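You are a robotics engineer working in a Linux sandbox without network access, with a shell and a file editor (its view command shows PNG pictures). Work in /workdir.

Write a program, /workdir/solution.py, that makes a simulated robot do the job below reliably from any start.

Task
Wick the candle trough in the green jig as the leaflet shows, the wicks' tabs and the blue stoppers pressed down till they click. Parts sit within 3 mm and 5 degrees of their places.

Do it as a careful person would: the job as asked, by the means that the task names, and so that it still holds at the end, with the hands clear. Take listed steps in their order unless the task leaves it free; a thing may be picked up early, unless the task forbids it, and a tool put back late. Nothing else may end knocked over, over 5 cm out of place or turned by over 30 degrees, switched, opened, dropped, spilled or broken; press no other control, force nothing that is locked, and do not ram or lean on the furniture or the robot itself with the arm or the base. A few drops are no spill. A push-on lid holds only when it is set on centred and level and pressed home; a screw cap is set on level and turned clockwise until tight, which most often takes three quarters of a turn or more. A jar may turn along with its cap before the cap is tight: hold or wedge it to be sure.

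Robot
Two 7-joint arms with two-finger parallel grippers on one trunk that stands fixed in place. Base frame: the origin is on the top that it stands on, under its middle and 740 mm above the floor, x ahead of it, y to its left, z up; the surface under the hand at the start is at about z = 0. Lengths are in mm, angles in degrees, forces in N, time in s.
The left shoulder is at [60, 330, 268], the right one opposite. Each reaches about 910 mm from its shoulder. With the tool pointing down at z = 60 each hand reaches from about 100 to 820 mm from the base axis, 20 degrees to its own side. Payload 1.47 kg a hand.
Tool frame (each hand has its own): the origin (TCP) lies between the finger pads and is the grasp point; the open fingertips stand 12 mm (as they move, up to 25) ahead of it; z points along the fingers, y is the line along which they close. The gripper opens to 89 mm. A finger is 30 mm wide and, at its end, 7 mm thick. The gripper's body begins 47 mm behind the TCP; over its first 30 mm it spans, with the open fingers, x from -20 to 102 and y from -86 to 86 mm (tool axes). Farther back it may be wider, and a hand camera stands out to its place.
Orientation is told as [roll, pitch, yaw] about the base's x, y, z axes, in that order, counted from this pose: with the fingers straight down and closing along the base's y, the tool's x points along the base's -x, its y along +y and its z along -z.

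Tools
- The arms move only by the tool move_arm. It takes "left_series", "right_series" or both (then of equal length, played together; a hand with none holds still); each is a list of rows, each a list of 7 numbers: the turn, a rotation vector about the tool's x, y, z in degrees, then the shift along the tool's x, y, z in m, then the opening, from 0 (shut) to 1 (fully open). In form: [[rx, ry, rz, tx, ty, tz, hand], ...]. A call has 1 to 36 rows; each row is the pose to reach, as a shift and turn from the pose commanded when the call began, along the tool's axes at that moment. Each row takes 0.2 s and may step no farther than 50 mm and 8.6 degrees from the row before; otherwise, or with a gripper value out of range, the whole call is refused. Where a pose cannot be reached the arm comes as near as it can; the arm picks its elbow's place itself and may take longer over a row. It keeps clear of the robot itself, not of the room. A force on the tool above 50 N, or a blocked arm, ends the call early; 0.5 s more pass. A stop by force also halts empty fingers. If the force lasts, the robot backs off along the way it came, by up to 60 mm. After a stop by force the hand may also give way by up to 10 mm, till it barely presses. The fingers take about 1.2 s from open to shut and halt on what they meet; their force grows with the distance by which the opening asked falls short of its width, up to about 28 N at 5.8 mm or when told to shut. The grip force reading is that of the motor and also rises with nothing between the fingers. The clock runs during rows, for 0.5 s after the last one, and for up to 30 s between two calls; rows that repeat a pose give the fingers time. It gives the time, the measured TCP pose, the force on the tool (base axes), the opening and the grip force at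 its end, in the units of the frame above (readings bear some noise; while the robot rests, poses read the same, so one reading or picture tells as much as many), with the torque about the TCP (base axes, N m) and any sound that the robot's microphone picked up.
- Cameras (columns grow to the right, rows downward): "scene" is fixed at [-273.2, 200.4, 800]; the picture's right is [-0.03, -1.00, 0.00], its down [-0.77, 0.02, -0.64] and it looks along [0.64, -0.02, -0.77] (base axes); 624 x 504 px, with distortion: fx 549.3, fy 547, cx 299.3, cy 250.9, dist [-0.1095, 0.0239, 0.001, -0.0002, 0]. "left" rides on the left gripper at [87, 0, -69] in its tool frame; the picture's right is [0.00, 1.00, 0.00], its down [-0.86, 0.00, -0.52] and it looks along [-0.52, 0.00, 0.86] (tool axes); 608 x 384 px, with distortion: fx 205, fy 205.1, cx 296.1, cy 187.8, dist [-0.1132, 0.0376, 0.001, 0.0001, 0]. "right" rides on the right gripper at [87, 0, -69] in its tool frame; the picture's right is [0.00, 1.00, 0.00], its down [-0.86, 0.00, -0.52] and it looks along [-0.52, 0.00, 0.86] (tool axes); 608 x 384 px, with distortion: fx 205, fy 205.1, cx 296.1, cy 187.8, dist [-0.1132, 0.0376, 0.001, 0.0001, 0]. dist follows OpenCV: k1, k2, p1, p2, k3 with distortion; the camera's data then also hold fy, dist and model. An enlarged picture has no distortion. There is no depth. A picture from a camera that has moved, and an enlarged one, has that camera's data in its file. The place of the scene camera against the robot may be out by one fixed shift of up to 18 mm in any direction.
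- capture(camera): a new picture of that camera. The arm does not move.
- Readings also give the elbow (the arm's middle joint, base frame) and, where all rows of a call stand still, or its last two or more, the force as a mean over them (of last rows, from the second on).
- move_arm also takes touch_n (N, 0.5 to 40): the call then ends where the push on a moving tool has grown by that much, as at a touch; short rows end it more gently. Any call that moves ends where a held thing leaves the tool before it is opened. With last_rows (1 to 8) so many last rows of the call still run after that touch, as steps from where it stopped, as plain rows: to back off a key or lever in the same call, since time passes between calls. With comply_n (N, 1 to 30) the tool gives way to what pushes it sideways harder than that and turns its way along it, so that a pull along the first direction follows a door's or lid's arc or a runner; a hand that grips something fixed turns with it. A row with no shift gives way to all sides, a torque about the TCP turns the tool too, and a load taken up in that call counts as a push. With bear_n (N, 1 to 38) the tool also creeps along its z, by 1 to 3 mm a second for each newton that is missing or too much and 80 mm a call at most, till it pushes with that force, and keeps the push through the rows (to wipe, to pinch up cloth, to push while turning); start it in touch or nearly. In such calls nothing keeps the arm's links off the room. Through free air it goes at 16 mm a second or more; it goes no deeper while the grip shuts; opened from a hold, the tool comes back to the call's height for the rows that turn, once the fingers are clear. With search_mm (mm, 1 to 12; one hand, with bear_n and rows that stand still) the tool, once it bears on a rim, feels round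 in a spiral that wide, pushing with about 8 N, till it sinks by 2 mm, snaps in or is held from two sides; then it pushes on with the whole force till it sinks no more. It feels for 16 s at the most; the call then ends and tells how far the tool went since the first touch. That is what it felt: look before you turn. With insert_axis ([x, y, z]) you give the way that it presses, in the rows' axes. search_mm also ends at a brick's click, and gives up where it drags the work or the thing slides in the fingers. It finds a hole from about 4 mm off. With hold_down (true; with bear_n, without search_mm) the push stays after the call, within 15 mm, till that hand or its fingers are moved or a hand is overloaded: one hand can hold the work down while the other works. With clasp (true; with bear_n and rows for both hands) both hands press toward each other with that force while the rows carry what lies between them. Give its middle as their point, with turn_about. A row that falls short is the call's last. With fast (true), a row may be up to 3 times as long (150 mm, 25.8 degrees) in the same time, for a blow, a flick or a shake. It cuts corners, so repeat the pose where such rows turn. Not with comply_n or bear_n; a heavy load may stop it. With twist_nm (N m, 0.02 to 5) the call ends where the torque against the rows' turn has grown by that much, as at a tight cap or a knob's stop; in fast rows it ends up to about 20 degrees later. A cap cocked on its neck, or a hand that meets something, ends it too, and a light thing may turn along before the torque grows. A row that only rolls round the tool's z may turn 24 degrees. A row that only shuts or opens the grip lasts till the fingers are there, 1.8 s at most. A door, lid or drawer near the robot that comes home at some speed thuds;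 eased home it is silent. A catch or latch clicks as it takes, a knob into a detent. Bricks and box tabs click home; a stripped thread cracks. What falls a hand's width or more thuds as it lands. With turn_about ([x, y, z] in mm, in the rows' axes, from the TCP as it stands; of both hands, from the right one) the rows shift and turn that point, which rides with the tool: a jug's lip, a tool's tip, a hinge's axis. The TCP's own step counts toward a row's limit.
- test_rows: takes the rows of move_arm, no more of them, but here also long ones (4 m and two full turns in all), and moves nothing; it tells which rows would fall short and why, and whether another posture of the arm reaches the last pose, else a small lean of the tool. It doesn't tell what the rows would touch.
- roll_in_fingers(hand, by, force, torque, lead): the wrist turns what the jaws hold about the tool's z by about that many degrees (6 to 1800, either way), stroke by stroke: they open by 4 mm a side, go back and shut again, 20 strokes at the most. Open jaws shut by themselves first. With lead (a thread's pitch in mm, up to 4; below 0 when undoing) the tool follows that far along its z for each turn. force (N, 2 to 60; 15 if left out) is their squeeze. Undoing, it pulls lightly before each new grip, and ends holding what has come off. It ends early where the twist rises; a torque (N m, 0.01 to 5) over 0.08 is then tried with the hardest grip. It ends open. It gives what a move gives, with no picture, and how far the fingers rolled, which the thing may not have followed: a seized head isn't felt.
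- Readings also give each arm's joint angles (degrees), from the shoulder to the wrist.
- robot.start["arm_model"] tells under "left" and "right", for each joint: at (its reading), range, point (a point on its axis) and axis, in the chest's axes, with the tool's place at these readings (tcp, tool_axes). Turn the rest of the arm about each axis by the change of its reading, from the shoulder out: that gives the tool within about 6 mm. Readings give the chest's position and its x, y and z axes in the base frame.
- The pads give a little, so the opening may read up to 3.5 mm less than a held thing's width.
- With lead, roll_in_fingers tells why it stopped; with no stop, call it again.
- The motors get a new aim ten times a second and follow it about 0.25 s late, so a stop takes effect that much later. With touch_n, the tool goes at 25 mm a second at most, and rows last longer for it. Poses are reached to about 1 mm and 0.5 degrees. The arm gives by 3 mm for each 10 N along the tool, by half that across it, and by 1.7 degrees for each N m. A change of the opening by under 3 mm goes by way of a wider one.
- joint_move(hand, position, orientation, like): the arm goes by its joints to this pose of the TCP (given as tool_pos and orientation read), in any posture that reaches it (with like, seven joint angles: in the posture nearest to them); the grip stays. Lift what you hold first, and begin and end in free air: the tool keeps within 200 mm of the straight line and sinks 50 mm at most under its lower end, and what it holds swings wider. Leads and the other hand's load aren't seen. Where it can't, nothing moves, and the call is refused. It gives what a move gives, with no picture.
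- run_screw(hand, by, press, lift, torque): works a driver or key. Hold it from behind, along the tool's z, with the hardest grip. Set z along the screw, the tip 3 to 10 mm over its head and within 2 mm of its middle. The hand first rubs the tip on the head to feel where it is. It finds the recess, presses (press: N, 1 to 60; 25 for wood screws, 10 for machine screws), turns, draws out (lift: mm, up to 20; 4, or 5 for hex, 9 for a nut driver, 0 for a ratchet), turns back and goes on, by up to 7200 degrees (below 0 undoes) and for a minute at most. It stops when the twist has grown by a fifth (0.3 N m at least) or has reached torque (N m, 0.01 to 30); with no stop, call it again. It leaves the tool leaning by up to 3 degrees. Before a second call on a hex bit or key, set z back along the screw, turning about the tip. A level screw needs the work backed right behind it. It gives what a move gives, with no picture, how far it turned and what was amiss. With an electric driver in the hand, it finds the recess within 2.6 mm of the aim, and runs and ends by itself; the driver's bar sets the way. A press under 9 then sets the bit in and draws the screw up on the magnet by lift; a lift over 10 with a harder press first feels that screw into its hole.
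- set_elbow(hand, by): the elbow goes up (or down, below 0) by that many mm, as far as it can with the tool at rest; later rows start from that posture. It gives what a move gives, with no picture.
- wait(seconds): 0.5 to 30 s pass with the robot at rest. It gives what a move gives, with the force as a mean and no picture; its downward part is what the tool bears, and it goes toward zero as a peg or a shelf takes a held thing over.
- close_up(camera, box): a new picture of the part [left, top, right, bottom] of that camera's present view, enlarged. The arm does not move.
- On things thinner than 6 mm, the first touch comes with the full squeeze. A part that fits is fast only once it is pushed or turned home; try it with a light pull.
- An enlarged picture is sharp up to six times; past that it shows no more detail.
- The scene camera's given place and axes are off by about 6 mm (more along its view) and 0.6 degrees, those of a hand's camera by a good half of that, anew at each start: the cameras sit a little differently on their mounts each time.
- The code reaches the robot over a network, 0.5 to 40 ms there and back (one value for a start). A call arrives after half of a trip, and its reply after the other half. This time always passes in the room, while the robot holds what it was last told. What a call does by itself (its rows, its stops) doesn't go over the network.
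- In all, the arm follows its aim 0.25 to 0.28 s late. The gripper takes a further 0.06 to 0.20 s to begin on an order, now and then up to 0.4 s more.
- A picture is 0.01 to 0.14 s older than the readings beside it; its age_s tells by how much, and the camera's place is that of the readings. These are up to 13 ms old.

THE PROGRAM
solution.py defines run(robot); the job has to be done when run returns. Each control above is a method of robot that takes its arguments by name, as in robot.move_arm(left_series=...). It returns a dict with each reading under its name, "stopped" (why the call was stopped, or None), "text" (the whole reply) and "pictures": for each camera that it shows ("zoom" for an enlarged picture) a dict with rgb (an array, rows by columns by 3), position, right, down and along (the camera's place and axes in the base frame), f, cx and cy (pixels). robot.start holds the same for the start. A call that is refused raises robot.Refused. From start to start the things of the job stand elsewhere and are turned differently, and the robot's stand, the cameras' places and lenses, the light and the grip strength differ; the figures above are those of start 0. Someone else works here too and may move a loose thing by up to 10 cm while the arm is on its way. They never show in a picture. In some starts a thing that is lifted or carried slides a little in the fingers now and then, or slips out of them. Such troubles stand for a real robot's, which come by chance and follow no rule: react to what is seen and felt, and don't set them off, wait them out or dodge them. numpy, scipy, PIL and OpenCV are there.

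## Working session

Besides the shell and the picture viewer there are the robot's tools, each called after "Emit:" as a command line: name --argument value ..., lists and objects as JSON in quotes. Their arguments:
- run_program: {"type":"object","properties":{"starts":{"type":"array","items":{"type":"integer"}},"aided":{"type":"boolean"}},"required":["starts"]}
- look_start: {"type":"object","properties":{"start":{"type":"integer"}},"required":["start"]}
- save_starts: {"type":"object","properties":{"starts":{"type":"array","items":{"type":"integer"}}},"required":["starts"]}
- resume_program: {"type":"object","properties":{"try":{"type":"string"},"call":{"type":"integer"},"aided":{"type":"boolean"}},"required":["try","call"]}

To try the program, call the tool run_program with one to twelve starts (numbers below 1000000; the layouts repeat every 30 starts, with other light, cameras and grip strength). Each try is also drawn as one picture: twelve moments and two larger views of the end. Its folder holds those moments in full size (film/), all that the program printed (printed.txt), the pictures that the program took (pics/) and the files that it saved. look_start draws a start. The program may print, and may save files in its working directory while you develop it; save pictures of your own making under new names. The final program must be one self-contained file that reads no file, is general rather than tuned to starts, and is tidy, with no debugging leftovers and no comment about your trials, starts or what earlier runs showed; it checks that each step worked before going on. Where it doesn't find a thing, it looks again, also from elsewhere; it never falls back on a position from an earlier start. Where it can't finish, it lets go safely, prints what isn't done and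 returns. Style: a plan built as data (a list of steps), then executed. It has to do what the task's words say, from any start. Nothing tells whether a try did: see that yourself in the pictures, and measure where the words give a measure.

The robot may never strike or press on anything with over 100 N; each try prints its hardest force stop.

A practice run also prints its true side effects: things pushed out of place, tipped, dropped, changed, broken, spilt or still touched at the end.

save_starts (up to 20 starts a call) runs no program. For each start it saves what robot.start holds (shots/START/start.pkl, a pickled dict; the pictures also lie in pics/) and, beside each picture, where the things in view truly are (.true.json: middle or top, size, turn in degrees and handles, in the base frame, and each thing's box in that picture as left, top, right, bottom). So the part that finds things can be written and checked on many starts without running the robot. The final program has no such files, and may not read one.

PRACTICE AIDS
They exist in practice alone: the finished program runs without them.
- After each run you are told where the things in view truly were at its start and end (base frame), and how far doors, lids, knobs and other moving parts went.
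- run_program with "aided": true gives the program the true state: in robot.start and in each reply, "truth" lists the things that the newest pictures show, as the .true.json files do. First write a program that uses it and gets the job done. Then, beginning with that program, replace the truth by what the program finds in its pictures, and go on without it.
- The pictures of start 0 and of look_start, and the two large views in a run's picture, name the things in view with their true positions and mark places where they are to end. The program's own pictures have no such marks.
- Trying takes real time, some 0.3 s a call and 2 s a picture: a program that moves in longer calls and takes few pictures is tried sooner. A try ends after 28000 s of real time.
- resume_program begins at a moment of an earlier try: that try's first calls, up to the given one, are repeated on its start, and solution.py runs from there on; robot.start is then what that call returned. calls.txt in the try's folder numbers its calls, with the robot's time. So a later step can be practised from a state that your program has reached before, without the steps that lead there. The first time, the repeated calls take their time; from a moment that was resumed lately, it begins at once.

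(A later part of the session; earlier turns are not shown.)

```bash
cd /workdir && cat parts/p1_geometry.py parts/p2_views.py parts/p3_search.py parts/p4_fit.py
```

```text
"""Wick the candle trough: trough into the jig, three wicks, centring bar, three stoppers.

Lengths are in mm and angles in degrees. A pose is a 4 x 4 matrix in the base frame.
"""
import itertools
import re
from collections import Counter, namedtuple

import cv2
import numpy as np
from scipy.sparse.csgraph import dijkstra
from scipy.spatial.distance import cdist
from scipy.spatial.transform import Rotation

# ---------------------------------------------------------------- geometry

UP = np.array([0.0, 0.0, 1.0])
FINGERS_DOWN = np.diag([-1.0, 1.0, -1.0, 1.0])
inv = np.linalg.inv
norm = np.linalg.norm


class Trouble(Exception):
    """A step did not go as planned; it may be worth another try."""


class Slipped(Trouble):
    """The held thing has left the fingers."""


class Hopeless(Exception):
    """The job can't be finished."""


def pose(shift=(0, 0, 0), turn=(0, 0, 0)):
    """The pose with this shift and this rotation vector."""
    matrix = np.eye(4)
    matrix[:3, :3] = Rotation.from_rotvec(turn, degrees=True).as_matrix()
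    matrix[:3, 3] = shift
    return matrix


def flat(x=0.0, y=0.0, z=0.0, yaw=0.0):
    return pose((x, y, z), (0, 0, yaw))


def raised(matrix, by):
    return flat(z=by) @ matrix


def moved(matrix, points):
    return np.asarray(points, float) @ matrix[:3, :3].T + matrix[:3, 3]


def turn_of(matrix):
    return Rotation.from_matrix(matrix[..., :3, :3]).as_rotvec(degrees=True)


def yaw_of(matrix):
    return np.degrees(np.arctan2(matrix[1, 0], matrix[0, 0]))


def lean_of(matrix):
    return np.degrees(np.arccos(np.clip(matrix[..., 2, 2], -1, 1)))


def tilt_of(tool):
    """How far the fingers are from pointing straight down."""
    return 180 - lean_of(tool)


def pointing(point, axis):
    """The pose at a point whose z is along an axis and whose y is level."""
    yaw, lean = np.degrees([np.arctan2(axis[1], axis[0]), np.arccos(axis[2] / norm(axis))])
    return flat(*point, yaw) @ pose(turn=(0, lean, 0))


def apart(a, b):
    return norm(a[:3, 3] - b[:3, 3])


def ramp(value, low, high):
    return np.clip((value - low) / (high - low), 0, 1)


def box(xs, ys, zs):
    """The corners of a box."""
    return np.array(list(itertools.product(xs, ys, zs)), float)


def ring(radius, z, x=0.0):
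    angle = np.linspace(0, 2 * np.pi, 48, endpoint=False)
    return np.column_stack([x + radius * np.cos(angle), radius * np.sin(angle), np.full(48, z)])


# ---------------------------------------------------------------- pictures

FAR = 3000.0
WOOD_CHROMA = np.array([0.35, -0.36])  # log(red / green), log(blue / green) of the bench top


class Eye:
    """What has been learnt about one hand's camera: its colour cast and how it sits."""

    def __init__(self):
        self.cast, self.fix, self.calibrated = np.zeros(2, "f4"), np.eye(4), False

    def tune(self, views):
        """Takes the colour cast from the bench top, which is the warmest colour just ahead of the robot's foot."""
        points = np.array([ring(radius, 0, 200) for radius in range(10, 300, 4)])
        ahead = np.vstack([sample(view.rgb, view.project(points)[0]) for view in views])
        ahead, chroma = (chroma_of(rgb[rgb.max(2) > 50]) for rgb in (ahead, np.vstack([view.rgb for view in views])))
        wood = ahead[np.argsort(ahead @ (1, -1))[int(0.8 * len(ahead))]]
        for _ in range(8):
            wood = chroma[(norm(chroma - wood, axis=1) < 0.25) & ((chroma - wood) @ (1, -1) > -0.26)].mean(0)
        self.cast = (wood - WOOD_CHROMA).astype("f4")
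        for view in views:
            view.classify()


def chroma_of(rgb):
    level = np.log(rgb.astype("f4") + 6)
    return level[..., ::2] - level[..., 1:2]


class View:
    """One picture; mount is where its camera is said to be, robot_parts are convex parts that may be in the way."""

    def __init__(self, picture, eye, mount, robot_parts=()):
        self.eye, self.mount, self.robot_parts = eye, mount, robot_parts
        self.rgb = cv2.GaussianBlur(picture["rgb"].astype("f4"), (0, 0), 0.7)
        self.size = np.array(self.rgb.shape[1::-1])
        self.focal = np.array([picture["f"], picture.get("fy", picture["f"])])
        self.middle = np.array([picture["cx"], picture["cy"]]) - 0.5
        self.dist = picture.get("dist", np.zeros(5))
        self.classify()

    def classify(self):
        """Notes how much each pixel looks like each material, from 0 to 1."""
        u, v = np.moveaxis(chroma_of(self.rgb) - self.eye.cast, 2, 0)
        warm, level = ramp(u - v, 0.25, 0.45), self.rgb[..., 1]
        wood = warm * ramp(u + 0.65 * v, -0.02, 0.04) * ramp(-v, 0.1, 0.2)
        light = level / (np.median(level[wood > 0.5]) if (wood > 0.5).mean() > 0.02 else 110.0)
        self.colours = {
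            None: np.ones_like(u),
            "wood": wood,
            "bench": wood * ramp(u - v, 0.45, 0.55),
            "tan": ramp(u - v, 0.2, 0.28) * ramp(-u - 0.65 * v, -0.02, 0.02) * ramp(u, 0.0, 0.05)
            * ramp(light, 0.7, 1.0),
            "green": ramp(-u, 0.05, 0.25) * ramp(-v, -0.02, 0.08),
            "purple": ramp(u, 0.0, 0.12) * ramp(v, 0.05, 0.25),
            "blue": ramp(-u, 0.02, 0.2) * ramp(v, 0.1, 0.3),
            "pale": ramp(-np.hypot(u, v), -0.22, -0.1) * ramp(light, 0.8, 1.2),
            "wall": ramp(-np.hypot(u, v), -0.22, -0.1) * ramp(v - u, -0.12, -0.06),
            "dark": ramp(-light, -0.9, -0.5),
        }

    @property
    def camera(self):
        return self.mount @ self.eye.fix

    def project(self, points, camera=None):
        """Pixels and depths of points."""
        local = moved(inv(self.camera if camera is None else camera), points)
        depth = local[..., 2]
        x, y = np.moveaxis(local[..., :2], -1, 0) / np.maximum(depth, 1.0)
        k1, k2, p1, p2, k3 = self.dist
        r2 = np.minimum(x * x + y * y, 3.5)
        gain = 1 + r2 * (k1 + r2 * (k2 + r2 * k3))
        bent = np.stack([x * gain + 2 * p1 * x * y + p2 * (r2 + 2 * x * x),
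                         y * gain + 2 * p2 * x * y + p1 * (r2 + 2 * y * y)], -1)
        return np.clip(bent * self.focal + self.middle, -3e4, 3e4), depth

    def cover(self, parts):
        """For each pixel, how near the nearest of these convex parts comes that takes it up; FAR if none does."""
        nearest = np.full(self.rgb.shape[:2], FAR, "f4")
        ranges = [norm(part - self.camera[:3, 3], axis=1).min() for part in parts]
        for index in np.argsort(ranges)[::-1]:
            pixels, depth = self.project(parts[index])
            if (depth > 5).sum() > 2:
                hull = cv2.convexHull((pixels[depth > 5] * 8).round().astype("i4"))
                cv2.fillConvexPoly(nearest, hull, float(ranges[index]), shift=3)
        return nearest

    def sight(self, hiding):
        """How far each pixel sees, past the robot and these other parts."""
        return self.cover([*self.robot_parts, *hiding])


def sample(image, pixels, beyond=0.0):
    """The image's values at an array (rows, columns, 2) of pixels."""
    return cv2.remap(image, pixels.astype("f4"), None, cv2.INTER_LINEAR, borderValue=(beyond,) * 3)


# ---------------------------------------------------------------- rough search on the bench

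CELL = 4.0
GRID = np.stack(np.meshgrid(np.arange(-600, 1150, CELL), np.arange(-1000, 1000, CELL), indexing="ij"), -1)


def slab(colour, length, width, heights, gap):
    """Patches that describe a block of one colour with bare wood around it."""
    body = [(0, 0, length - 6, width - 6)]
    rim = [(0, side * (width / 2 + gap), length, 12) for side in (-1, 1)]
    ends = [(side * (length / 2 + gap), 0, 12, width) for side in (-1, 1)]
    inside = [(colour, z, 0.6 / len(heights), body) for z in heights]
    return inside + [(colour, heights[-1], -0.25, rim), (colour, heights[-1], -0.15, ends)]


# Patches are (colour, height, weight, rectangles as x, y, length, width); a negative weight asks for wood.
PATTERNS = {
    "jig": slab("green", 259, 89, (0, 12), 30),
    "trough": slab("purple", 180, 56, (0, 44), 30),
    "bar": slab("pale", 230, 22, (20,), 16),
    "holder": slab("tan", 140, 44, (14,), 16),
    "leaflet": [("pale", 12, 0.25, [(0, -88, 410, 8)]), ("pale", 130, 0.15, [(0, -24, 410, 8)]),
                ("green", 52, 0.3, [(-22, -68, 120, 16), (130, -68, 125, 16)]), ("pale", 0, -0.3, [(0, -110, 410, 12)]),
                ("pale", 0, -0.2, [(-232, -76, 28, 20), (232, -76, 28, 20)])],
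}


class Survey:
    """Several pictures laid onto the bench, to search for things by their colour and size."""

    def __init__(self, views, hiding=()):
        self.views, self.planes = views, {}
        self.open = [view.sight(hiding) == FAR for view in views]

    def votes(self, colour, z):
        """How many pictures show this colour at each cell of the plane at height z."""
        if z not in self.planes:
            points = np.dstack([GRID, np.full(GRID.shape[:2], z)])
            self.planes[z] = [np.where(depth[..., None] > 20, pixels, -9).astype("f4")
                              for pixels, depth in (view.project(points) for view in self.views)]
        return sum(sample(view.colours[colour] * free, pixels)
                   for view, free, pixels in zip(self.views, self.open, self.planes[z]))

    def evidence(self, colour, z):
        """From 1 where all pictures show the colour to -1 where all show bare wood."""
        yes, no = self.votes(colour, z), self.votes("wood", z)
        return (yes - no) / (yes + no + 0.3)

    def bench(self):
        """The pose and the half sizes of the bench top that the robot stands on."""
        wood = cv2.morphologyEx((self.votes("bench", 0) > 0.6).astype("u1"), cv2.MORPH_OPEN, np.ones((5, 5), "u1"))
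        _, labels = cv2.connectedComponents(cv2.dilate(wood, np.ones((15, 15), "u1")))
        near = labels[(norm(GRID - (250, 0), axis=2) < 450) & (wood > 0)]
        if not near.size:
            raise Trouble("the bench is not in view")
        middle, size, yaw = cv2.minAreaRect(GRID[(labels == np.bincount(near).argmax()) & (wood > 0)].astype("f4"))
        return flat(*middle, yaw=yaw), np.array(size) / 2 + CELL

    def find(self, patches, allowed, count=1, turns=180):
        """The best places of a pattern, each as (score, pose)."""
        maps = [self.evidence(colour, z).astype("f4") for colour, z, _, _ in patches]
        middle = np.argwhere(allowed).mean(0)
        side = int(2 * norm(np.argwhere(allowed) - middle, axis=1).max()) + 130
        best, best_yaw = np.full(allowed.shape, -1.0), np.zeros(allowed.shape)
        for yaw in np.arange(0, turns, 4.0):
            warp = cv2.getRotationMatrix2D(middle[::-1], -yaw, 1)
            warp[:, 2] += side / 2 - middle[::-1]
            score = np.zeros((side, side), "f4")
            for evidence, (_, _, weight, shapes) in zip(maps, patches):
                turned = cv2.warpAffine(evidence, warp, (side, side))
                for x, y, length, width in shapes:
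                    mean = cv2.blur(turned, (int(width / CELL) | 1, int(length / CELL) | 1))
                    score += weight / len(shapes) * np.roll(mean, (-round(x / CELL), -round(y / CELL)), (0, 1))
            score = cv2.warpAffine(score, warp, allowed.shape[::-1], flags=cv2.INTER_LINEAR | cv2.WARP_INVERSE_MAP)
            best_yaw[score > best] = yaw
            best = np.maximum(best, score)
        best[~allowed] = -1
        found = []
        for _ in range(count):
            cell = np.unravel_index(best.argmax(), best.shape)
            found.append((best[cell], flat(*GRID[cell], yaw=best_yaw[cell])))
            best[within(found[-1][1], (110, 35))] = -1
        return found


def within(place, half):
    """The cells of the grid that lie in a rectangle."""
    return (abs((GRID - place[:2, 3]) @ place[:2, :2]) < half).all(2)


# ---------------------------------------------------------------- fine fit of outlines

def rounded(length, width, radius, z):
    """The outline of a rectangle with round corners."""
    arc = ring(radius, z)[1::2]
    return arc + np.sign(arc) * (length / 2 - radius, width / 2 - radius, 0)


def turned_part(*profile, x=0.0):
    """The hull of a round part, from pairs of radius and height."""
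    return np.vstack([ring(radius, z, x) for radius, z in profile])


SEATS = (-55, 0, 55)  # where the rings, the wicks and the bar's holes lie along the jig
SLOTS = (-45, 0, 45)  # where the parts stand along their holders
PLATE_TOP, RING_FLOOR, POCKET_FLOOR, BAR_TOP, WICK_LENGTH = 12.0, 17.0, 58.0, 66.0, 90.0
WICK_TOP = RING_FLOOR + WICK_LENGTH
POSTS = [box((side * 92, side * 125.5), (-24, 24), (12, 68)) for side in (-1, 1)]
GUIDES = [box((a * 52, a * 72), (b * 28.5, b * 40), (12, 22)) for a in (-1, 1) for b in (-1, 1)]
EARS = [box((side * 128, side * 152), (-14, 14), (0, 9)) for side in (-1, 1)]
TROUGH_SHELL = [box((-90, 90), (-28, 28), (0, 5)), *(box((-90, 90), (y, y + 4), (0, 46)) for y in (-28, 24)),
                *(box((x, x + 4), (-28, 28), (0, 46)) for x in (-90, 86))]
TAB, STEM = turned_part((9.55, 0), (9.55, 1)), turned_part((1.25, 9), (1.25, WICK_LENGTH))
STOPPER = turned_part((7.5, 0), (7.5, 12), (6.5, 13))
SPIGOT = turned_part((3.2, -5), (3.8, 0))
FACE = pose((0, -96, 0), (61, 0, 0))  # the leaflet's face, from its lower edge
PRINT = moved(FACE, box(np.linspace(-210, 210, 8), np.linspace(30, 304, 6), (0,)))

# A shape is a list of layers (colour, convex parts, parts that hide them), with its origin in the middle of its foot.
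# The colour None stands for any edge, a leading minus for a hole in that colour.
SHAPES = {
    "jig": [("green", [box((-129.5, 129.5), (-44.5, 44.5), (0, 11.7)), *POSTS], GUIDES + EARS)],
    "trough": [("purple", [np.vstack([rounded(178, 54, 7, 0), rounded(180, 56, 8, 1.5),
                                      rounded(180, 56, 8, 44.5), rounded(178, 54, 7, 46)])], [])],
    "bar": [("pale", [box((-115, 115), (-11, 11), (0, 8))], []), ("-pale", [ring(4.3, 7.5, x) for x in SEATS], [])],
    "wick": [(None, [TAB], [STEM]), ("bright", [STEM], [])],
    "tip": [(None, [turned_part((1.25, -9), (1.25, 0))], [turned_part((1.25, -30), (1.25, -8))]),
            ("bright", [ring(1.25, 0)], [])],
    "stopper": [("blue", [STOPPER, SPIGOT], [])],
    "wick holder": [("tan", [box((-70, 70), (-24, 24), (0, 14))], [])],
    "pockets": [("-tan", [ring(10.2, 14, x) for x in SLOTS], [])],
    "stopper holder": [("tan", [box((-70, 70), (-20, 20), (0, 14))], [])],
    "leaflet": [("pale", [np.vstack([box((-210, 210), (-96, 96), (0,)), box((-210, 210), (52,), (265,))])], [])],
}


def bodies(name, place):
    """The convex parts of a thing where it stands."""
    return [moved(place, part) for part in SHAPES[name][0][1] + SHAPES[name][0][2]]


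def outline(view, place, layer, sight):
    """Points on the visible outline of a layer, in its own frame, with their outward normals in the picture."""
    colour, parts, blockers = layer
    points, ahead = [], []
    for part in parts:
        local = moved(inv(view.camera) @ place, part)
        rays = (local[:, :2] / np.maximum(local[:, 2:], 5)).astype("f4")
        corners = part[cv2.convexHull(rays, returnPoints=False)[:, 0]]
        steps = np.roll(corners, -1, 0) - corners
        lengths = norm(steps, axis=1)
        marks = np.linspace(0, lengths.sum(), 602)[1:-1]
        edge = np.searchsorted(np.cumsum(lengths), marks)
        tangents = steps[edge] / lengths[edge, None]
        points.append(corners[edge] + (marks - np.cumsum(lengths)[edge] + lengths[edge])[:, None] * tangents)
        ahead.append(points[-1] + lengths.sum() / 601 * tangents)
    points = np.vstack(points)
    pixels, depth = view.project(moved(place, points))
    steps = view.project(moved(place, np.vstack(ahead)))[0] - pixels
    lengths = norm(steps, axis=1) + 1e-9
    normals = steps[:, ::-1] * (1, -1) / lengths[:, None]
    ranges = norm(moved(place, points) - view.camera[:3, 3], axis=1)
    free = depth > 5
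    for side in (-3, 3):
        free &= sample(sight, (pixels + side * normals)[None])[0] > ranges
    if len(parts + blockers) > 1:
        own = view.cover([moved(place, part) for part in parts + blockers])
        free &= sample(own, (pixels + 3 * normals)[None])[0] > 0.8 * FAR
    run = np.cumsum(lengths * free)
    keep = np.diff(run // np.clip(run[-1] / 200, 2, 7), prepend=0) > 0
    return points[keep], normals[keep] * (-1 if colour and colour[0] == "-" else 1)


def edge_strength(view, colour, pixels, normals):
    """How much the picture looks like a layer's edge at pixels (n, k, 2) with normals (n, 2), from 0 to 1."""
    normals = normals[:, None]
    inner, outer = (sample(view.rgb, pixels + by * normals) for by in (-0.8, 0.8))
    change = inner[..., 2] - outer[..., 2] if colour == "bright" else abs(inner - outer).mean(2)
    contrast = np.maximum(change, 0) / (inner.mean(2) + outer.mean(2) + 40)
    strength = contrast / (contrast + 0.04) * (np.minimum(inner.max(2), outer.max(2)) > 0)
    if colour in (None, "bright"):
        return strength
    inner, outer, beyond = (sample(view.colours[colour.lstrip("-")], pixels + by * normals) for by in (-2.5, 2.5, 6))
    return strength * ramp(inner - np.maximum(outer, beyond * (colour[0] != "-")), -0.05, 0.6)


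def find_edges(view, place, shape, sight, reach, jointly):
    """Outline points, their normals, the pixels of the edges found within reach (mm) and the strength of those."""
    layers = [(layer[0], *outline(view, place, layer, sight)) for layer in shape]
    layers = [(colour, points, normals, view.project(moved(place, points))[0])
              for colour, points, normals in layers if len(points)]
    if not layers:
        return np.zeros((0, 3)), np.zeros((0, 2)), np.zeros((0, 2)), np.zeros(0)
    points, normals, pixels = (np.vstack([layer[i] for layer in layers]) for i in (1, 2, 3))
    span = max(2.5, reach * view.focal[0] / np.median(view.project(moved(place, points))[1]))
    if jointly:
        steps = np.linspace(-span, span, min(61, int(span * 1.3) | 1))
        shifts = np.dstack(np.meshgrid(steps, steps)).reshape(1, -1, 2)
        total = sum(edge_strength(view, colour, at[:, None] + shifts, out).sum(0) for colour, _, out, at in layers)
        best = (total * (1 - 0.1 * norm(shifts[0], axis=1) / span)).argmax()
        return points, normals, pixels + shifts[0, best], np.full(len(points), 0.5)
    steps = np.arange(-span, span + 0.1, 0.25 if span < 12 else 0.5)
    strength = np.vstack([edge_strength(view, colour, at[:, None] + steps[:, None] * out[:, None], out)
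                          for colour, _, out, at in layers])
    peak = (strength * (1 - 0.25 * abs(steps) / span)).argmax(1)
    height = strength[np.arange(len(peak)), peak]
    mass = np.maximum(strength - 0.75 * height[:, None], 0) * (abs(steps - steps[peak, None]) < 2) + 1e-9
    offset = mass @ steps / mass.sum(1)
    return points, normals, pixels + offset[:, None] * normals, height


FLAT = (20, 20, 0, 0, 0, 10)  # how far a thing that lies flat may be from a guess: shifts, then turns
ROUND = (20, 20, 0, 0, 0, 0)
CAMERA_PLAY = (4, 4, 5, 0.5, 0.5, 0.5)
BLOOM = 0.15  # how much larger or smaller than it is a thing may look


def fit(shape, guess, views, play=FLAT, reach=12.0, hiding=(), pivot=None, calibrate=False):
    """The pose at which a shape's outline matches the views, and the share of the outline that was seen to match.

    play is about the axes of pivot. With calibrate, how the views' camera sits is fitted as well.
    """
    pivot = guess if pivot is None else pivot
    spread = np.r_[play, CAMERA_PLAY if calibrate else np.zeros(6), BLOOM]
    free = np.nonzero(spread)[0]
    sights = [view.sight(hiding) for view in views]

    def unpack(values):
        values = values * spread
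        return pivot @ pose(values[:3], values[3:6]) @ inv(pivot) @ guess, pose(values[6:9], values[9:12])

    def misfit(values):
        place, fix = unpack(values)
        errors = []
        for view, (points, normals, found, _) in zip(views, edges):
            pixels, depth = view.project(moved(place, points), view.mount @ fix if calibrate else None)
            errors.append(((pixels - found) * normals).sum(1) + values[12] * BLOOM * view.focal[0] / depth)
        return np.concatenate(errors)

    values = np.zeros(13)
    for stage, span in enumerate([reach, *(s for s in (8, 5, 3, 2) if s < reach), 1.2, 0.8, 0.6]):
        estimate = unpack(values)[0]
        edges = [find_edges(view, estimate, shape, sight, span, stage == 0) for view, sight in zip(views, sights)]
        strength = np.concatenate([edge[3] for edge in edges])
        if len(strength) < 12:
            return guess, 0.0
        for _ in range(4):
            errors = misfit(values)
            slopes = np.column_stack([(misfit(values + 1e-3 * np.eye(13)[i]) - errors) / 1e-3 for i in free])
            scale = max(0.7, 1.5 * np.median(abs(errors[strength >= min(0.15, strength.max())])))
            weights = ramp(strength, 0.08, 0.45) / (1 + (errors / scale) ** 2) / (3 * scale ** 2)
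            values[free] -= np.linalg.solve(slopes.T @ (weights[:, None] * slopes) + np.eye(len(free)),
                                            slopes.T @ (weights * errors) + values[free])
        if calibrate:
            views[0].eye.fix = unpack(values)[1]
    return unpack(values)[0], float(np.mean((strength > 0.2) & (abs(misfit(values)) < 1.5)))


def ends_match(view, place, layer):
    """The share of a long part's visible ends at which its colour stops; its sides would match further along too."""
    points, normals = outline(view, place, layer, view.sight(()))
    ends = abs(points[:, 0]) > layer[1][0][:, 0].max() - 2
    if not ends.any():
        return 1.0
    pixels, depth = view.project(moved(place, points[ends]))
    steps = 7 * view.focal[0] / depth[:, None] * normals[ends]
    inner, outer = sample(view.colours[layer[0]], np.array([pixels - steps, pixels + steps]), 0.5)
    return ((inner - outer > 0.25).sum() + 2) / (ends.sum() + 2)
```

```bash
cd /workdir && cat parts/p5_chain.py parts/p6_hand.py
```

```text
# ---------------------------------------------------------------- kinematics and free space

Space = namedtuple("Space", "large small")  # solids to keep well away from, and solids that the fingers work among


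def solid(place, half, radius=0.0):
    """An obstacle: a box with these half sizes, padded by radius."""
    return inv(place).astype("f4"), np.array(half, "f4"), radius


def distance(solids, points):
    """How far points are from the nearest solid."""
    least = np.full(points.shape[:-1], 1e3, "f4")
    for to_local, half, radius in solids:
        x, y, z = (abs(points @ to_local[i, :3] + to_local[i, 3]) - half[i] for i in range(3))
        outside = np.sqrt(np.maximum(x, 0) ** 2 + np.maximum(y, 0) ** 2 + np.maximum(z, 0) ** 2)
        least = np.minimum(least, outside + np.minimum(np.maximum(np.maximum(x, y), z), 0) - radius)
    return least


def leeway(space, centres, radii):
    """How far balls are from the large solids; down at the bench, a fingertip may use up the padding of those."""
    return distance(space.large, centres) - radii + 22 * ((radii < 8) & (centres[..., 2] < 70))


BENCH = solid(flat(z=-500), (3000, 3000, 500))

# The robot's fixed parts: the mast with its foot, plate and head, and the feet of the arms.
STAND = [solid(flat(z=10), (0, 0, 22), 50), solid(flat(z=60), (0, 0, 10), 40), solid(flat(-2, 0, 101), (77, 23, 7), 3),
         solid(flat(-79, 0, 98), (25, 12, 0), 7), solid(flat(-79, 0, 98), (12, 25, 0), 7),
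         solid(pose((-92, 0, 490), (0, -13.7, 0)), (0, 0, 390), 21), solid(flat(-170, 0, 930), (60, 100, 60), 40),
         solid(flat(60, 330), (0, 0, 150), 58), solid(flat(60, -330), (0, 0, 150), 58)]

# Balls that fill the links of an upright arm: link, ahead of its foot, towards the mast, height, radius.
LINK_BALLS = np.array([
    (1, 0, 0, 210, 52), (1, 0, 0, 268, 54), (1, 0, 60, 268, 56),
    (2, 0, 72, 285, 54), (2, 0, 72, 345, 54), (2, 0, 35, 385, 54), (2, 0, 0, 400, 52), (2, 0, 0, 450, 50),
    (3, 12, 25, 500, 50), (3, 12, -25, 500, 50), (3, 52, 55, 561, 50), (3, 52, 0, 561, 48), (3, 52, -55, 561, 50),
    (4, 20, 45, 620, 48), (4, 20, -45, 620, 48), (4, -15, 20, 670, 48), (4, -15, -20, 670, 48), (4, -25, 0, 730, 46),
    (5, -25, 0, 780, 44), (5, -25, 35, 840, 40), (5, -25, -35, 840, 40), (5, -25, 40, 900, 42), (5, -25, -40, 900, 42),
    (6, -65, 0, 903, 44), (6, -101, 0, 903, 44), (6, -101, 0, 945, 43), (6, -101, 0, 985, 42)], float)


def fingertip(opening):
    """How far the fingertips stand ahead of the tool point."""
    return np.sqrt(55 ** 2 - (opening / 2 - 8.7) ** 2) - 30


def finger_parts(opening):
    """The convex parts of the gripper that its own camera sees, in the tool frame."""
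    tip, gap = fingertip(opening), opening / 2
    parts = [box((-28, 28), (-52, 52), (-47, -75))]
    for side in (-1, 1):
        parts += [box((-15.5, 15.5), (side * gap, side * (gap + 7.5)), (tip + 0.5, tip - 40)),
                  box((-15.5, 15.5), (side * (gap + 5), side * (gap + 15)), (tip - 10, tip - 45)),
                  box((-19, 19), (side * (gap + 4), side * (60 + 0.6 * gap)), (tip - 33, -75))]
    return parts


def hand_balls(opening):
    """Balls (x, y, z, radius in the tool frame) that fill the gripper and its camera."""
    tip, gap = fingertip(opening), opening / 2
    balls = [(0, 0, -72, 29), (0, 0, -100, 33), (-40, 0, -88, 22), (-40, 0, -108, 22),
             (94, 0, -84, 22), (52, 0, -114, 11), (70, 0, -102, 11)]
    for side in (-1, 1):
        balls += [(0, side * 25, -72, 29), (0, side * 22, -100, 33), (0, side * 14, -128, 39), (0, side * 16, -162, 39),
                  (0, side * (gap + 16), tip - 45, 16), (0, side * (44 + 0.6 * gap), tip - 72, 17)]
        balls += [(x, side * (gap + 6), tip - back, 7) for x in (-8, 8) for back in (7, 22)]
    return np.array(balls, float)


class Chain:
    """One arm's kinematics and rough shape."""

    def __init__(self, start, side):
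        model, chest = start["arm_model"][side], np.array(start["chest position"], float)
        self.home, self.limits = np.array(model["at"], float), np.array(model["range"], float)
        self.points = np.array(model["point"], float) + chest
        self.axes = np.array(model["axis"], float) / norm(model["axis"], axis=1, keepdims=True)
        self.cross = np.cross(np.eye(3), self.axes[:, None])
        self.tool = pose(np.array(model["tcp"]) + chest)
        self.tool[:3, :3] = Rotation.from_matrix(np.array(model["tool_axes"]).T).as_matrix()
        self.foot = self.points[0] * (1, 1, 0)
        self.link = LINK_BALLS[:, 0].astype(int)
        upright = LINK_BALLS[:, 1:4] * (1, -np.sign(self.foot[1]), 1) + self.foot
        back = inv(self.links(np.zeros((1, 7)))[0, self.link])
        self.centres = np.einsum("kij,kj->ki", back[:, :3, :3], upright) + back[:, :3, 3]
        self.random = np.random.default_rng(0)

    def links(self, joints):
        """How each link has moved from its home posture; joints is (n, 7)."""
        angle = np.radians(joints - self.home)[..., None, None]
        step = np.tile(np.eye(4), (len(joints), 7, 1, 1))
        step[..., :3, :3] += np.sin(angle) * self.cross + (1 - np.cos(angle)) * (self.cross @ self.cross)
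        step[..., :3, 3] = self.points - np.einsum("nkij,kj->nki", step[..., :3, :3], self.points)
        links = [np.tile(np.eye(4), (len(joints), 1, 1))]
        for joint in range(7):
            links.append(links[-1] @ step[:, joint])
        return np.stack(links, 1)

    def forward(self, joints):
        return self.links(np.atleast_2d(joints))[:, 7] @ self.tool

    def solve(self, goals, joints, rounds=20):
        """Joint angles near the given ones for tool poses, and whether they reach them."""
        joints = np.array(joints, float)
        for _ in range(rounds):
            links = self.links(joints)
            tool = links[:, 7] @ self.tool
            axes = np.einsum("nkij,kj->nki", links[:, :7, :3, :3], self.axes)
            points = np.einsum("nkij,kj->nki", links[:, :7, :3, :3], self.points) + links[:, :7, :3, 3]
            turn = goals[..., :3, :3] @ tool[:, :3, :3].transpose(0, 2, 1)
            spin = (turn - turn.transpose(0, 2, 1))[:, (2, 0, 1), (1, 2, 0)] / 2
            angle = np.arctan2(norm(spin, axis=1), (np.trace(turn, axis1=1, axis2=2) - 1) / 2)
            error = np.hstack([(goals[..., :3, 3] - tool[:, :3, 3]) / 300,
                               spin * (angle / (norm(spin, axis=1) + 1e-12))[:, None]])
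            slopes = np.concatenate([np.cross(axes, tool[:, None, :3, 3] - points) / 300, axes], 2)
            normal = slopes.transpose(0, 2, 1) @ slopes + 1e-3 * np.eye(6)
            change = np.degrees(slopes @ np.linalg.solve(normal, error[..., None]))[..., 0]
            joints += change / np.maximum(1, abs(change).max(1, keepdims=True) / 35)
        return joints, norm(error, axis=1) < 2e-3

    def slack(self, joints):
        return np.minimum(joints - self.limits[:, 0], self.limits[:, 1] - joints)

    def balls(self, joints, hand):
        """The centres and radii of the balls of the links, then of the hand."""
        links = self.links(np.atleast_2d(joints))
        own, tool = links[:, self.link], links[:, 7] @ self.tool
        arm = np.einsum("nkij,kj->nki", own[..., :3, :3], self.centres) + own[..., :3, 3]
        tip = hand[:, :3] @ tool[:, :3, :3].transpose(0, 2, 1) + tool[:, None, :3, 3]
        return np.hstack([arm, tip]).astype("f4"), np.r_[LINK_BALLS[:, 4], hand[:, 3]].astype("f4")

    def room(self, joints, hand, space):
        """How near the arm comes to large things and to itself (n), and each of its balls to small things (n, k)."""
        centres, radii = self.balls(joints, hand)
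        link = np.r_[self.link, np.full(len(hand), 7)]
        large = leeway(space, centres, radii)
        large[:, link == 1] = 1e3
        large[:, link > 2] = np.minimum(large, distance(STAND, centres) - radii)[:, link > 2]
        a, b = np.nonzero((link[:, None] >= link + 3) & (link[:, None] >= 5))
        own = norm(centres[:, a] - centres[:, b], axis=2) - radii[a] - radii[b]
        return np.minimum(large.min(1), own.min(1)), distance(space.small, centres[:, link > 3]) - radii[link > 3]

    def clearance(self, joints, hand, space):
        large, small = self.room(joints, hand, space)
        return np.minimum(large, small.min(1))

    def postures(self, tracks, hand, space, now):
        """For tracks (n, k) of tool poses, the cost and the joint angles (n, k, 7) of the best posture for each."""
        swings = np.array([-75, -35, 0, 35, 75])
        goals = np.repeat(tracks, len(swings), 0)
        wrist = goals[:, 0, :3, 3] - 246 * goals[:, 0, :3, 2] - self.foot
        bearing = np.degrees(np.arctan2(wrist[:, 1], wrist[:, 0])) * self.axes[0, 2]
        swing = np.tile(swings, len(tracks))
        joints = np.tile([0.0, -15, 0, 115, 0, 80, 0], (len(goals), 1))
        joints[:, 0], joints[:, 2] = bearing + swing, -swing
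        joints, good = self.solve(goals[:, 0], joints, 25)
        path = [(joints + 180) % 360 - 180]
        for k in range(1, tracks.shape[1]):
            joints, reached = self.solve(goals[:, k], path[-1], 6)
            path.append(joints)
            good &= reached
        path = np.stack(path, 1)
        slack = self.slack(path).min(1)
        good &= slack.min(1) > 4
        cost = np.where(good, 0.0, np.inf)
        if good.any():
            large, small = self.room(path[good].reshape(-1, 7), hand, space)
            large, small = large.reshape(good.sum(), -1).min(1), small.reshape(good.sum(), path.shape[1], -1).min(1)
            cost[good] = np.where((large > 4) & (small.min(1) > -2), 0.04 * np.maximum(0, 40 - large) ** 2, np.inf)
            cost[good] += 0.2 * np.maximum(0, 10 - small).sum(1)
        cost += (np.maximum(0, 20 - slack).sum(1) + np.maximum(0, 20 - abs(path[:, :, 5])).max(1)
                 + abs(path[:, 0, [2, 4]]) @ (0.06, 0.04))
        if now is not None:
            cost += 0.04 * abs(path[:, 0] - now).sum(1)
        cost = cost.reshape(len(tracks), -1)
        return cost.min(1), path.reshape(cost.shape + path.shape[1:])[np.arange(len(cost)), cost.argmin(1)]

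    def passes(self, start, goal, hand, space, need, most_tilt):
        """Whether the joints can go straight from start to goal with that clearance and tilt of the hand."""
        line = np.linspace(start, goal, 2 + int(abs(goal - start)[:6].max() / 2 + abs(goal - start)[6] / 8))
        return tilt_of(self.forward(line)).max() <= most_tilt and self.clearance(line, hand, space).min() >= need

    def route(self, start, goal, hand, space, most_tilt):
        """Postures from start to goal between which the joints can go straight."""
        ends = np.array([start, goal])
        need = min(15, self.clearance(ends, hand, space).min() - 2)
        lifted = [self.solve(raised(self.forward(ends), by), ends, 10)[0] for by in (30, 70, 130, 220)]
        share = self.random.random((600, 1))
        spread = self.random.normal(size=(600, 7)) * self.random.choice([8, 20, 40], (600, 1))
        between = np.vstack([*lifted, start + share * (goal - start) + spread])
        between = between[(self.slack(between).min(1) > 4) & (tilt_of(self.forward(between)) < most_tilt - 15)]
        nodes = np.vstack([ends, between[self.clearance(between, hand, space) > need + 5][:200]])
        places = self.forward(nodes)[:, :3, 3]
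        weights = norm(nodes[:, None] - nodes, axis=2) + 0.4 * norm(places[:, None] - places, axis=2) + 10
        checked = set()
        for _ in range(900):
            lengths, before = dijkstra(weights, indices=1, return_predecessors=True)
            if np.isinf(lengths[0]):
                break
            path = [0]
            while path[-1] != 1:
                path.append(before[path[-1]])
            for a, b in zip(path, path[1:]):
                if (a, b) not in checked and not self.passes(nodes[a], nodes[b], hand, space, need, most_tilt):
                    weights[a, b] = weights[b, a] = np.inf
                    if min(a, b) > 1:  # so that the search moves on to other postures
                        weights[[a, b]] += 50
                        weights[:, [a, b]] += 50
                    break
                checked.add((a, b))
            else:
                return nodes[path]
        raise Trouble("no free way for the arm")


# ---------------------------------------------------------------- one hand

FULL_OPENING = 89.0
BALL = np.vstack([ring(np.cos(a), np.sin(a))[::4] for a in np.radians([-70, -35, 0, 35, 70])])


def row(change, opening):
    return [*turn_of(change).tolist(), *(change[:3, 3] / 1000).tolist(), opening / FULL_OPENING]


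class Hand:
    """Moves one arm, keeps track of its commanded pose and takes its pictures."""

    def __init__(self, cell, side):
        self.cell, self.robot, self.side = cell, cell.robot, side
        self.chain = Chain(self.robot.start, side)
        self.note(self.robot.start)
        self.aim, self.opening, self.load = self.tool, FULL_OPENING, None
        picture = self.robot.start["pictures"][side]
        axes = Rotation.from_matrix(np.transpose([picture[key] for key in ("right", "down", "along")]))
        camera = pose(picture["position"], axes.as_rotvec(degrees=True))
        self.eye, self.mount = Eye(), inv(self.tool) @ camera
        self.lens = View(picture, self.eye, camera)

    def note(self, reply):
        turn = Rotation.from_euler("xyz", reply[self.side + "_orientation"], degrees=True).as_rotvec(degrees=True)
        self.tool = pose(reply[self.side + "_tool_pos"], turn) @ FINGERS_DOWN
        self.joints = np.array(reply[self.side + "_joint angles"], float)
        self.width, self.force = reply[self.side + "_gripper_width"], np.array(reply[self.side + "_force"])

    def call(self, control, **arguments):
        """Runs one of the robot's controls and says why it stopped, if it did."""
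        before = self.tool
        try:
            reply = control(**arguments)
        except self.robot.Refused as refusal:
            raise Trouble(f"a move of the {self.side} arm was refused: {refusal}") from None
        for hand in self.cell.hands:
            hand.note(reply)
        self.cell.sounds += re.findall("snap|pop", "".join(re.findall("^heard.*", reply["text"], re.MULTILINE)))
        stopped = reply["stopped"] or ""
        if self.load and ("left the tool" in stopped or self.width < self.load.kind.width / 2 - 0.2):
            self.aim, halfway = self.tool, flat(*(before - self.tool)[:3, 3] / 2) @ self.tool
            self.load.place, self.load.state = halfway @ self.load.in_hand, "lost"
            name, self.load = self.load.name, None
            raise Slipped(f"the {name} left the fingers")
        if stopped and not re.search("as was asked|left the tool", stopped):
            self.aim = self.tool
            self.cell.knocks += 1
            if self.cell.knocks == 3:
                raise Hopeless("the arms keep meeting something unseen")
        return stopped

    def rows(self, goal, step):
        """Rows along the straight way to goal that ease into it."""
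        change = inv(self.aim) @ goal
        length = max(norm(change[:3, 3]), 4 * norm(turn_of(change)), 1e-6)
        left, stride = [0.0], min(1.0, step)
        while left[-1] + stride < length:
            left.append(left[-1] + stride)
            stride = min(2 * stride, step)
        shares = 1 - np.array(left[::-1]) / length
        return [row(pose(share * change[:3, 3], share * turn_of(change)), self.opening) for share in shares]

    def glide(self, goal, step=25.0, touch=None, give=False):
        """Goes straight to goal by up to step mm a row; true if a push of touch N ended that early."""
        start = self.aim
        step = max(step, max(apart(start, goal), 4 * norm(turn_of(inv(start) @ goal))) / 30)
        options = {"touch_n": touch} if touch else {}
        stopped = self.call(self.robot.move_arm, **{self.side + "_series": self.rows(goal, step)}, **options)
        if stopped and "as was asked" in stopped:
            way, change = goal[:3, 3] - start[:3, 3], inv(start) @ goal
            share = np.clip((self.tool - start)[:3, 3] @ way / max(way @ way, 1e-6), 0, 1)
            self.aim = start @ pose(share * change[:3, 3], share * turn_of(change))
            return True
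        if stopped or apart(self.tool, goal) > (12 if touch or give else 6):
            self.aim = self.tool
            raise Trouble(f"the {self.side} hand did not get where it was sent ({stopped or 'out of reach'})")
        self.aim = goal
        return False

    def settle(self, goal):
        """Nudges the hand till it reads as right over goal, since the joints stick and slip by a millimetre."""
        for count in range(8):
            error = (goal - self.tool)[:2, 3]
            if norm(error) < 0.35:
                return
            lead = np.clip((self.aim - goal)[:2, 3] + 0.6 * error, -1, 1)
            self.glide(flat(*lead, 0.3 * (count % 2)) @ goal, 2, give=True)

    def rise(self, height, step=25.0):
        """Goes straight up to that height, unless it is there already."""
        if height > self.aim[2, 3]:
            self.glide(raised(self.aim, height - self.aim[2, 3]), step)

    def can_glide(self, *goals):
        """Whether the arm, as it stands, can go straight through these poses."""
        rows = [row(inv(self.aim) @ goal, self.opening) for goal in goals]
        return "fall short" not in " ".join(self.robot.test_rows(**{self.side + "_series": rows}))

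    def grip(self, opening):
        self.opening = opening
        self.call(self.robot.move_arm, **{self.side + "_series": [row(np.eye(4), opening)]})

    def balls(self):
        """The balls of the hand and of what it holds."""
        balls = hand_balls(self.width)
        if self.load:
            own = np.array(self.load.kind.balls, float)
            balls = np.vstack([balls, np.column_stack([moved(self.load.in_hand, own[:, :3]), own[:, 3]])])
        return balls

    def travel(self, joints):
        """Goes to a posture along a free way, in short hops so that the robot keeps to that way."""
        route = self.chain.route(self.joints, joints, self.balls(), self.cell.space(self), 85 if self.load else 150)
        for start, end in zip(route, route[1:]):
            hops = 1 + int(max(abs(end - start)[:6].max() / 40, abs(end - start)[6] / 120))
            for posture in np.linspace(start, end, hops + 1)[1:]:
                goal = self.chain.forward(posture)[0]
                angles = Rotation.from_matrix((goal @ FINGERS_DOWN)[:3, :3]).as_euler("xyz", degrees=True)
                stopped = self.call(self.robot.joint_move, hand=self.side, position=goal[:3, 3].tolist(),
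                                    orientation=angles.tolist(), like=posture.tolist())
                self.aim = self.tool if stopped else goal
                if stopped:
                    raise Trouble(f"the {self.side} arm was stopped: {stopped}")

    def reach(self, tracks, extra=0.0, balls=None):
        """Goes to the start of the best of some tracks and returns its index."""
        balls = hand_balls(self.opening) if balls is None else balls
        cost, joints = self.chain.postures(np.array(tracks), balls, self.cell.space(self), self.joints)
        cost, reason = cost + extra, f"the {self.side} hand can't get there"
        for index in np.argsort(cost)[:5]:
            if np.isinf(cost[index]):
                break
            try:
                self.travel(joints[index, 0])
            except Slipped:
                raise
            except Trouble as trouble:
                reason = str(trouble)
                continue
            if len(tracks[index]) == 1 or self.can_glide(*tracks[index][1:]):
                return index
        raise Trouble(reason)

    def look(self, points=None):
        """A picture from where the hand is: enlarged round some points, or the whole view."""
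        self.call(self.robot.wait, seconds=1.0)
        low, high = np.zeros(2), self.lens.size
        if points is not None:
            pixels = self.lens.project(points, self.tool @ self.mount @ self.eye.fix)[0]
            size = np.clip(np.ptp(pixels, axis=0) + 12, self.lens.size / 6, self.lens.size)
            low = np.clip((pixels.min(0) + pixels.max(0) - size) / 2, 0, self.lens.size - size)
            high = low + size
        if ((high - low) / self.lens.size).max() > 0.6:
            picture = self.robot.capture(camera=self.side)["pictures"][self.side]
        else:
            box_ = [int(value) for value in (*low, *high)]
            picture = self.robot.close_up(camera=self.side, box=box_)["pictures"]["zoom"]
        return View(picture, self.eye, self.tool @ self.mount, self.robot_parts())

    def robot_parts(self):
        """The convex parts of the robot that may show in this hand's picture."""
        parts = [moved(self.tool, part) for part in finger_parts(self.width)]
        for to_local, half, radius in STAND:
            points = moved(inv(to_local), (box(*zip(-half, half))[:, None] + radius * BALL).reshape(-1, 3))
            parts.append(np.maximum(points, (-FAR, -FAR, 0)))
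        for hand in self.cell.hands:
            centres, radii = hand.chain.balls(hand.joints, hand_balls(hand.width))
            count = 13 if hand is self else len(radii)
            parts += [centre + radius * BALL for centre, radius in zip(centres[0, :count], radii)]
        return parts
```

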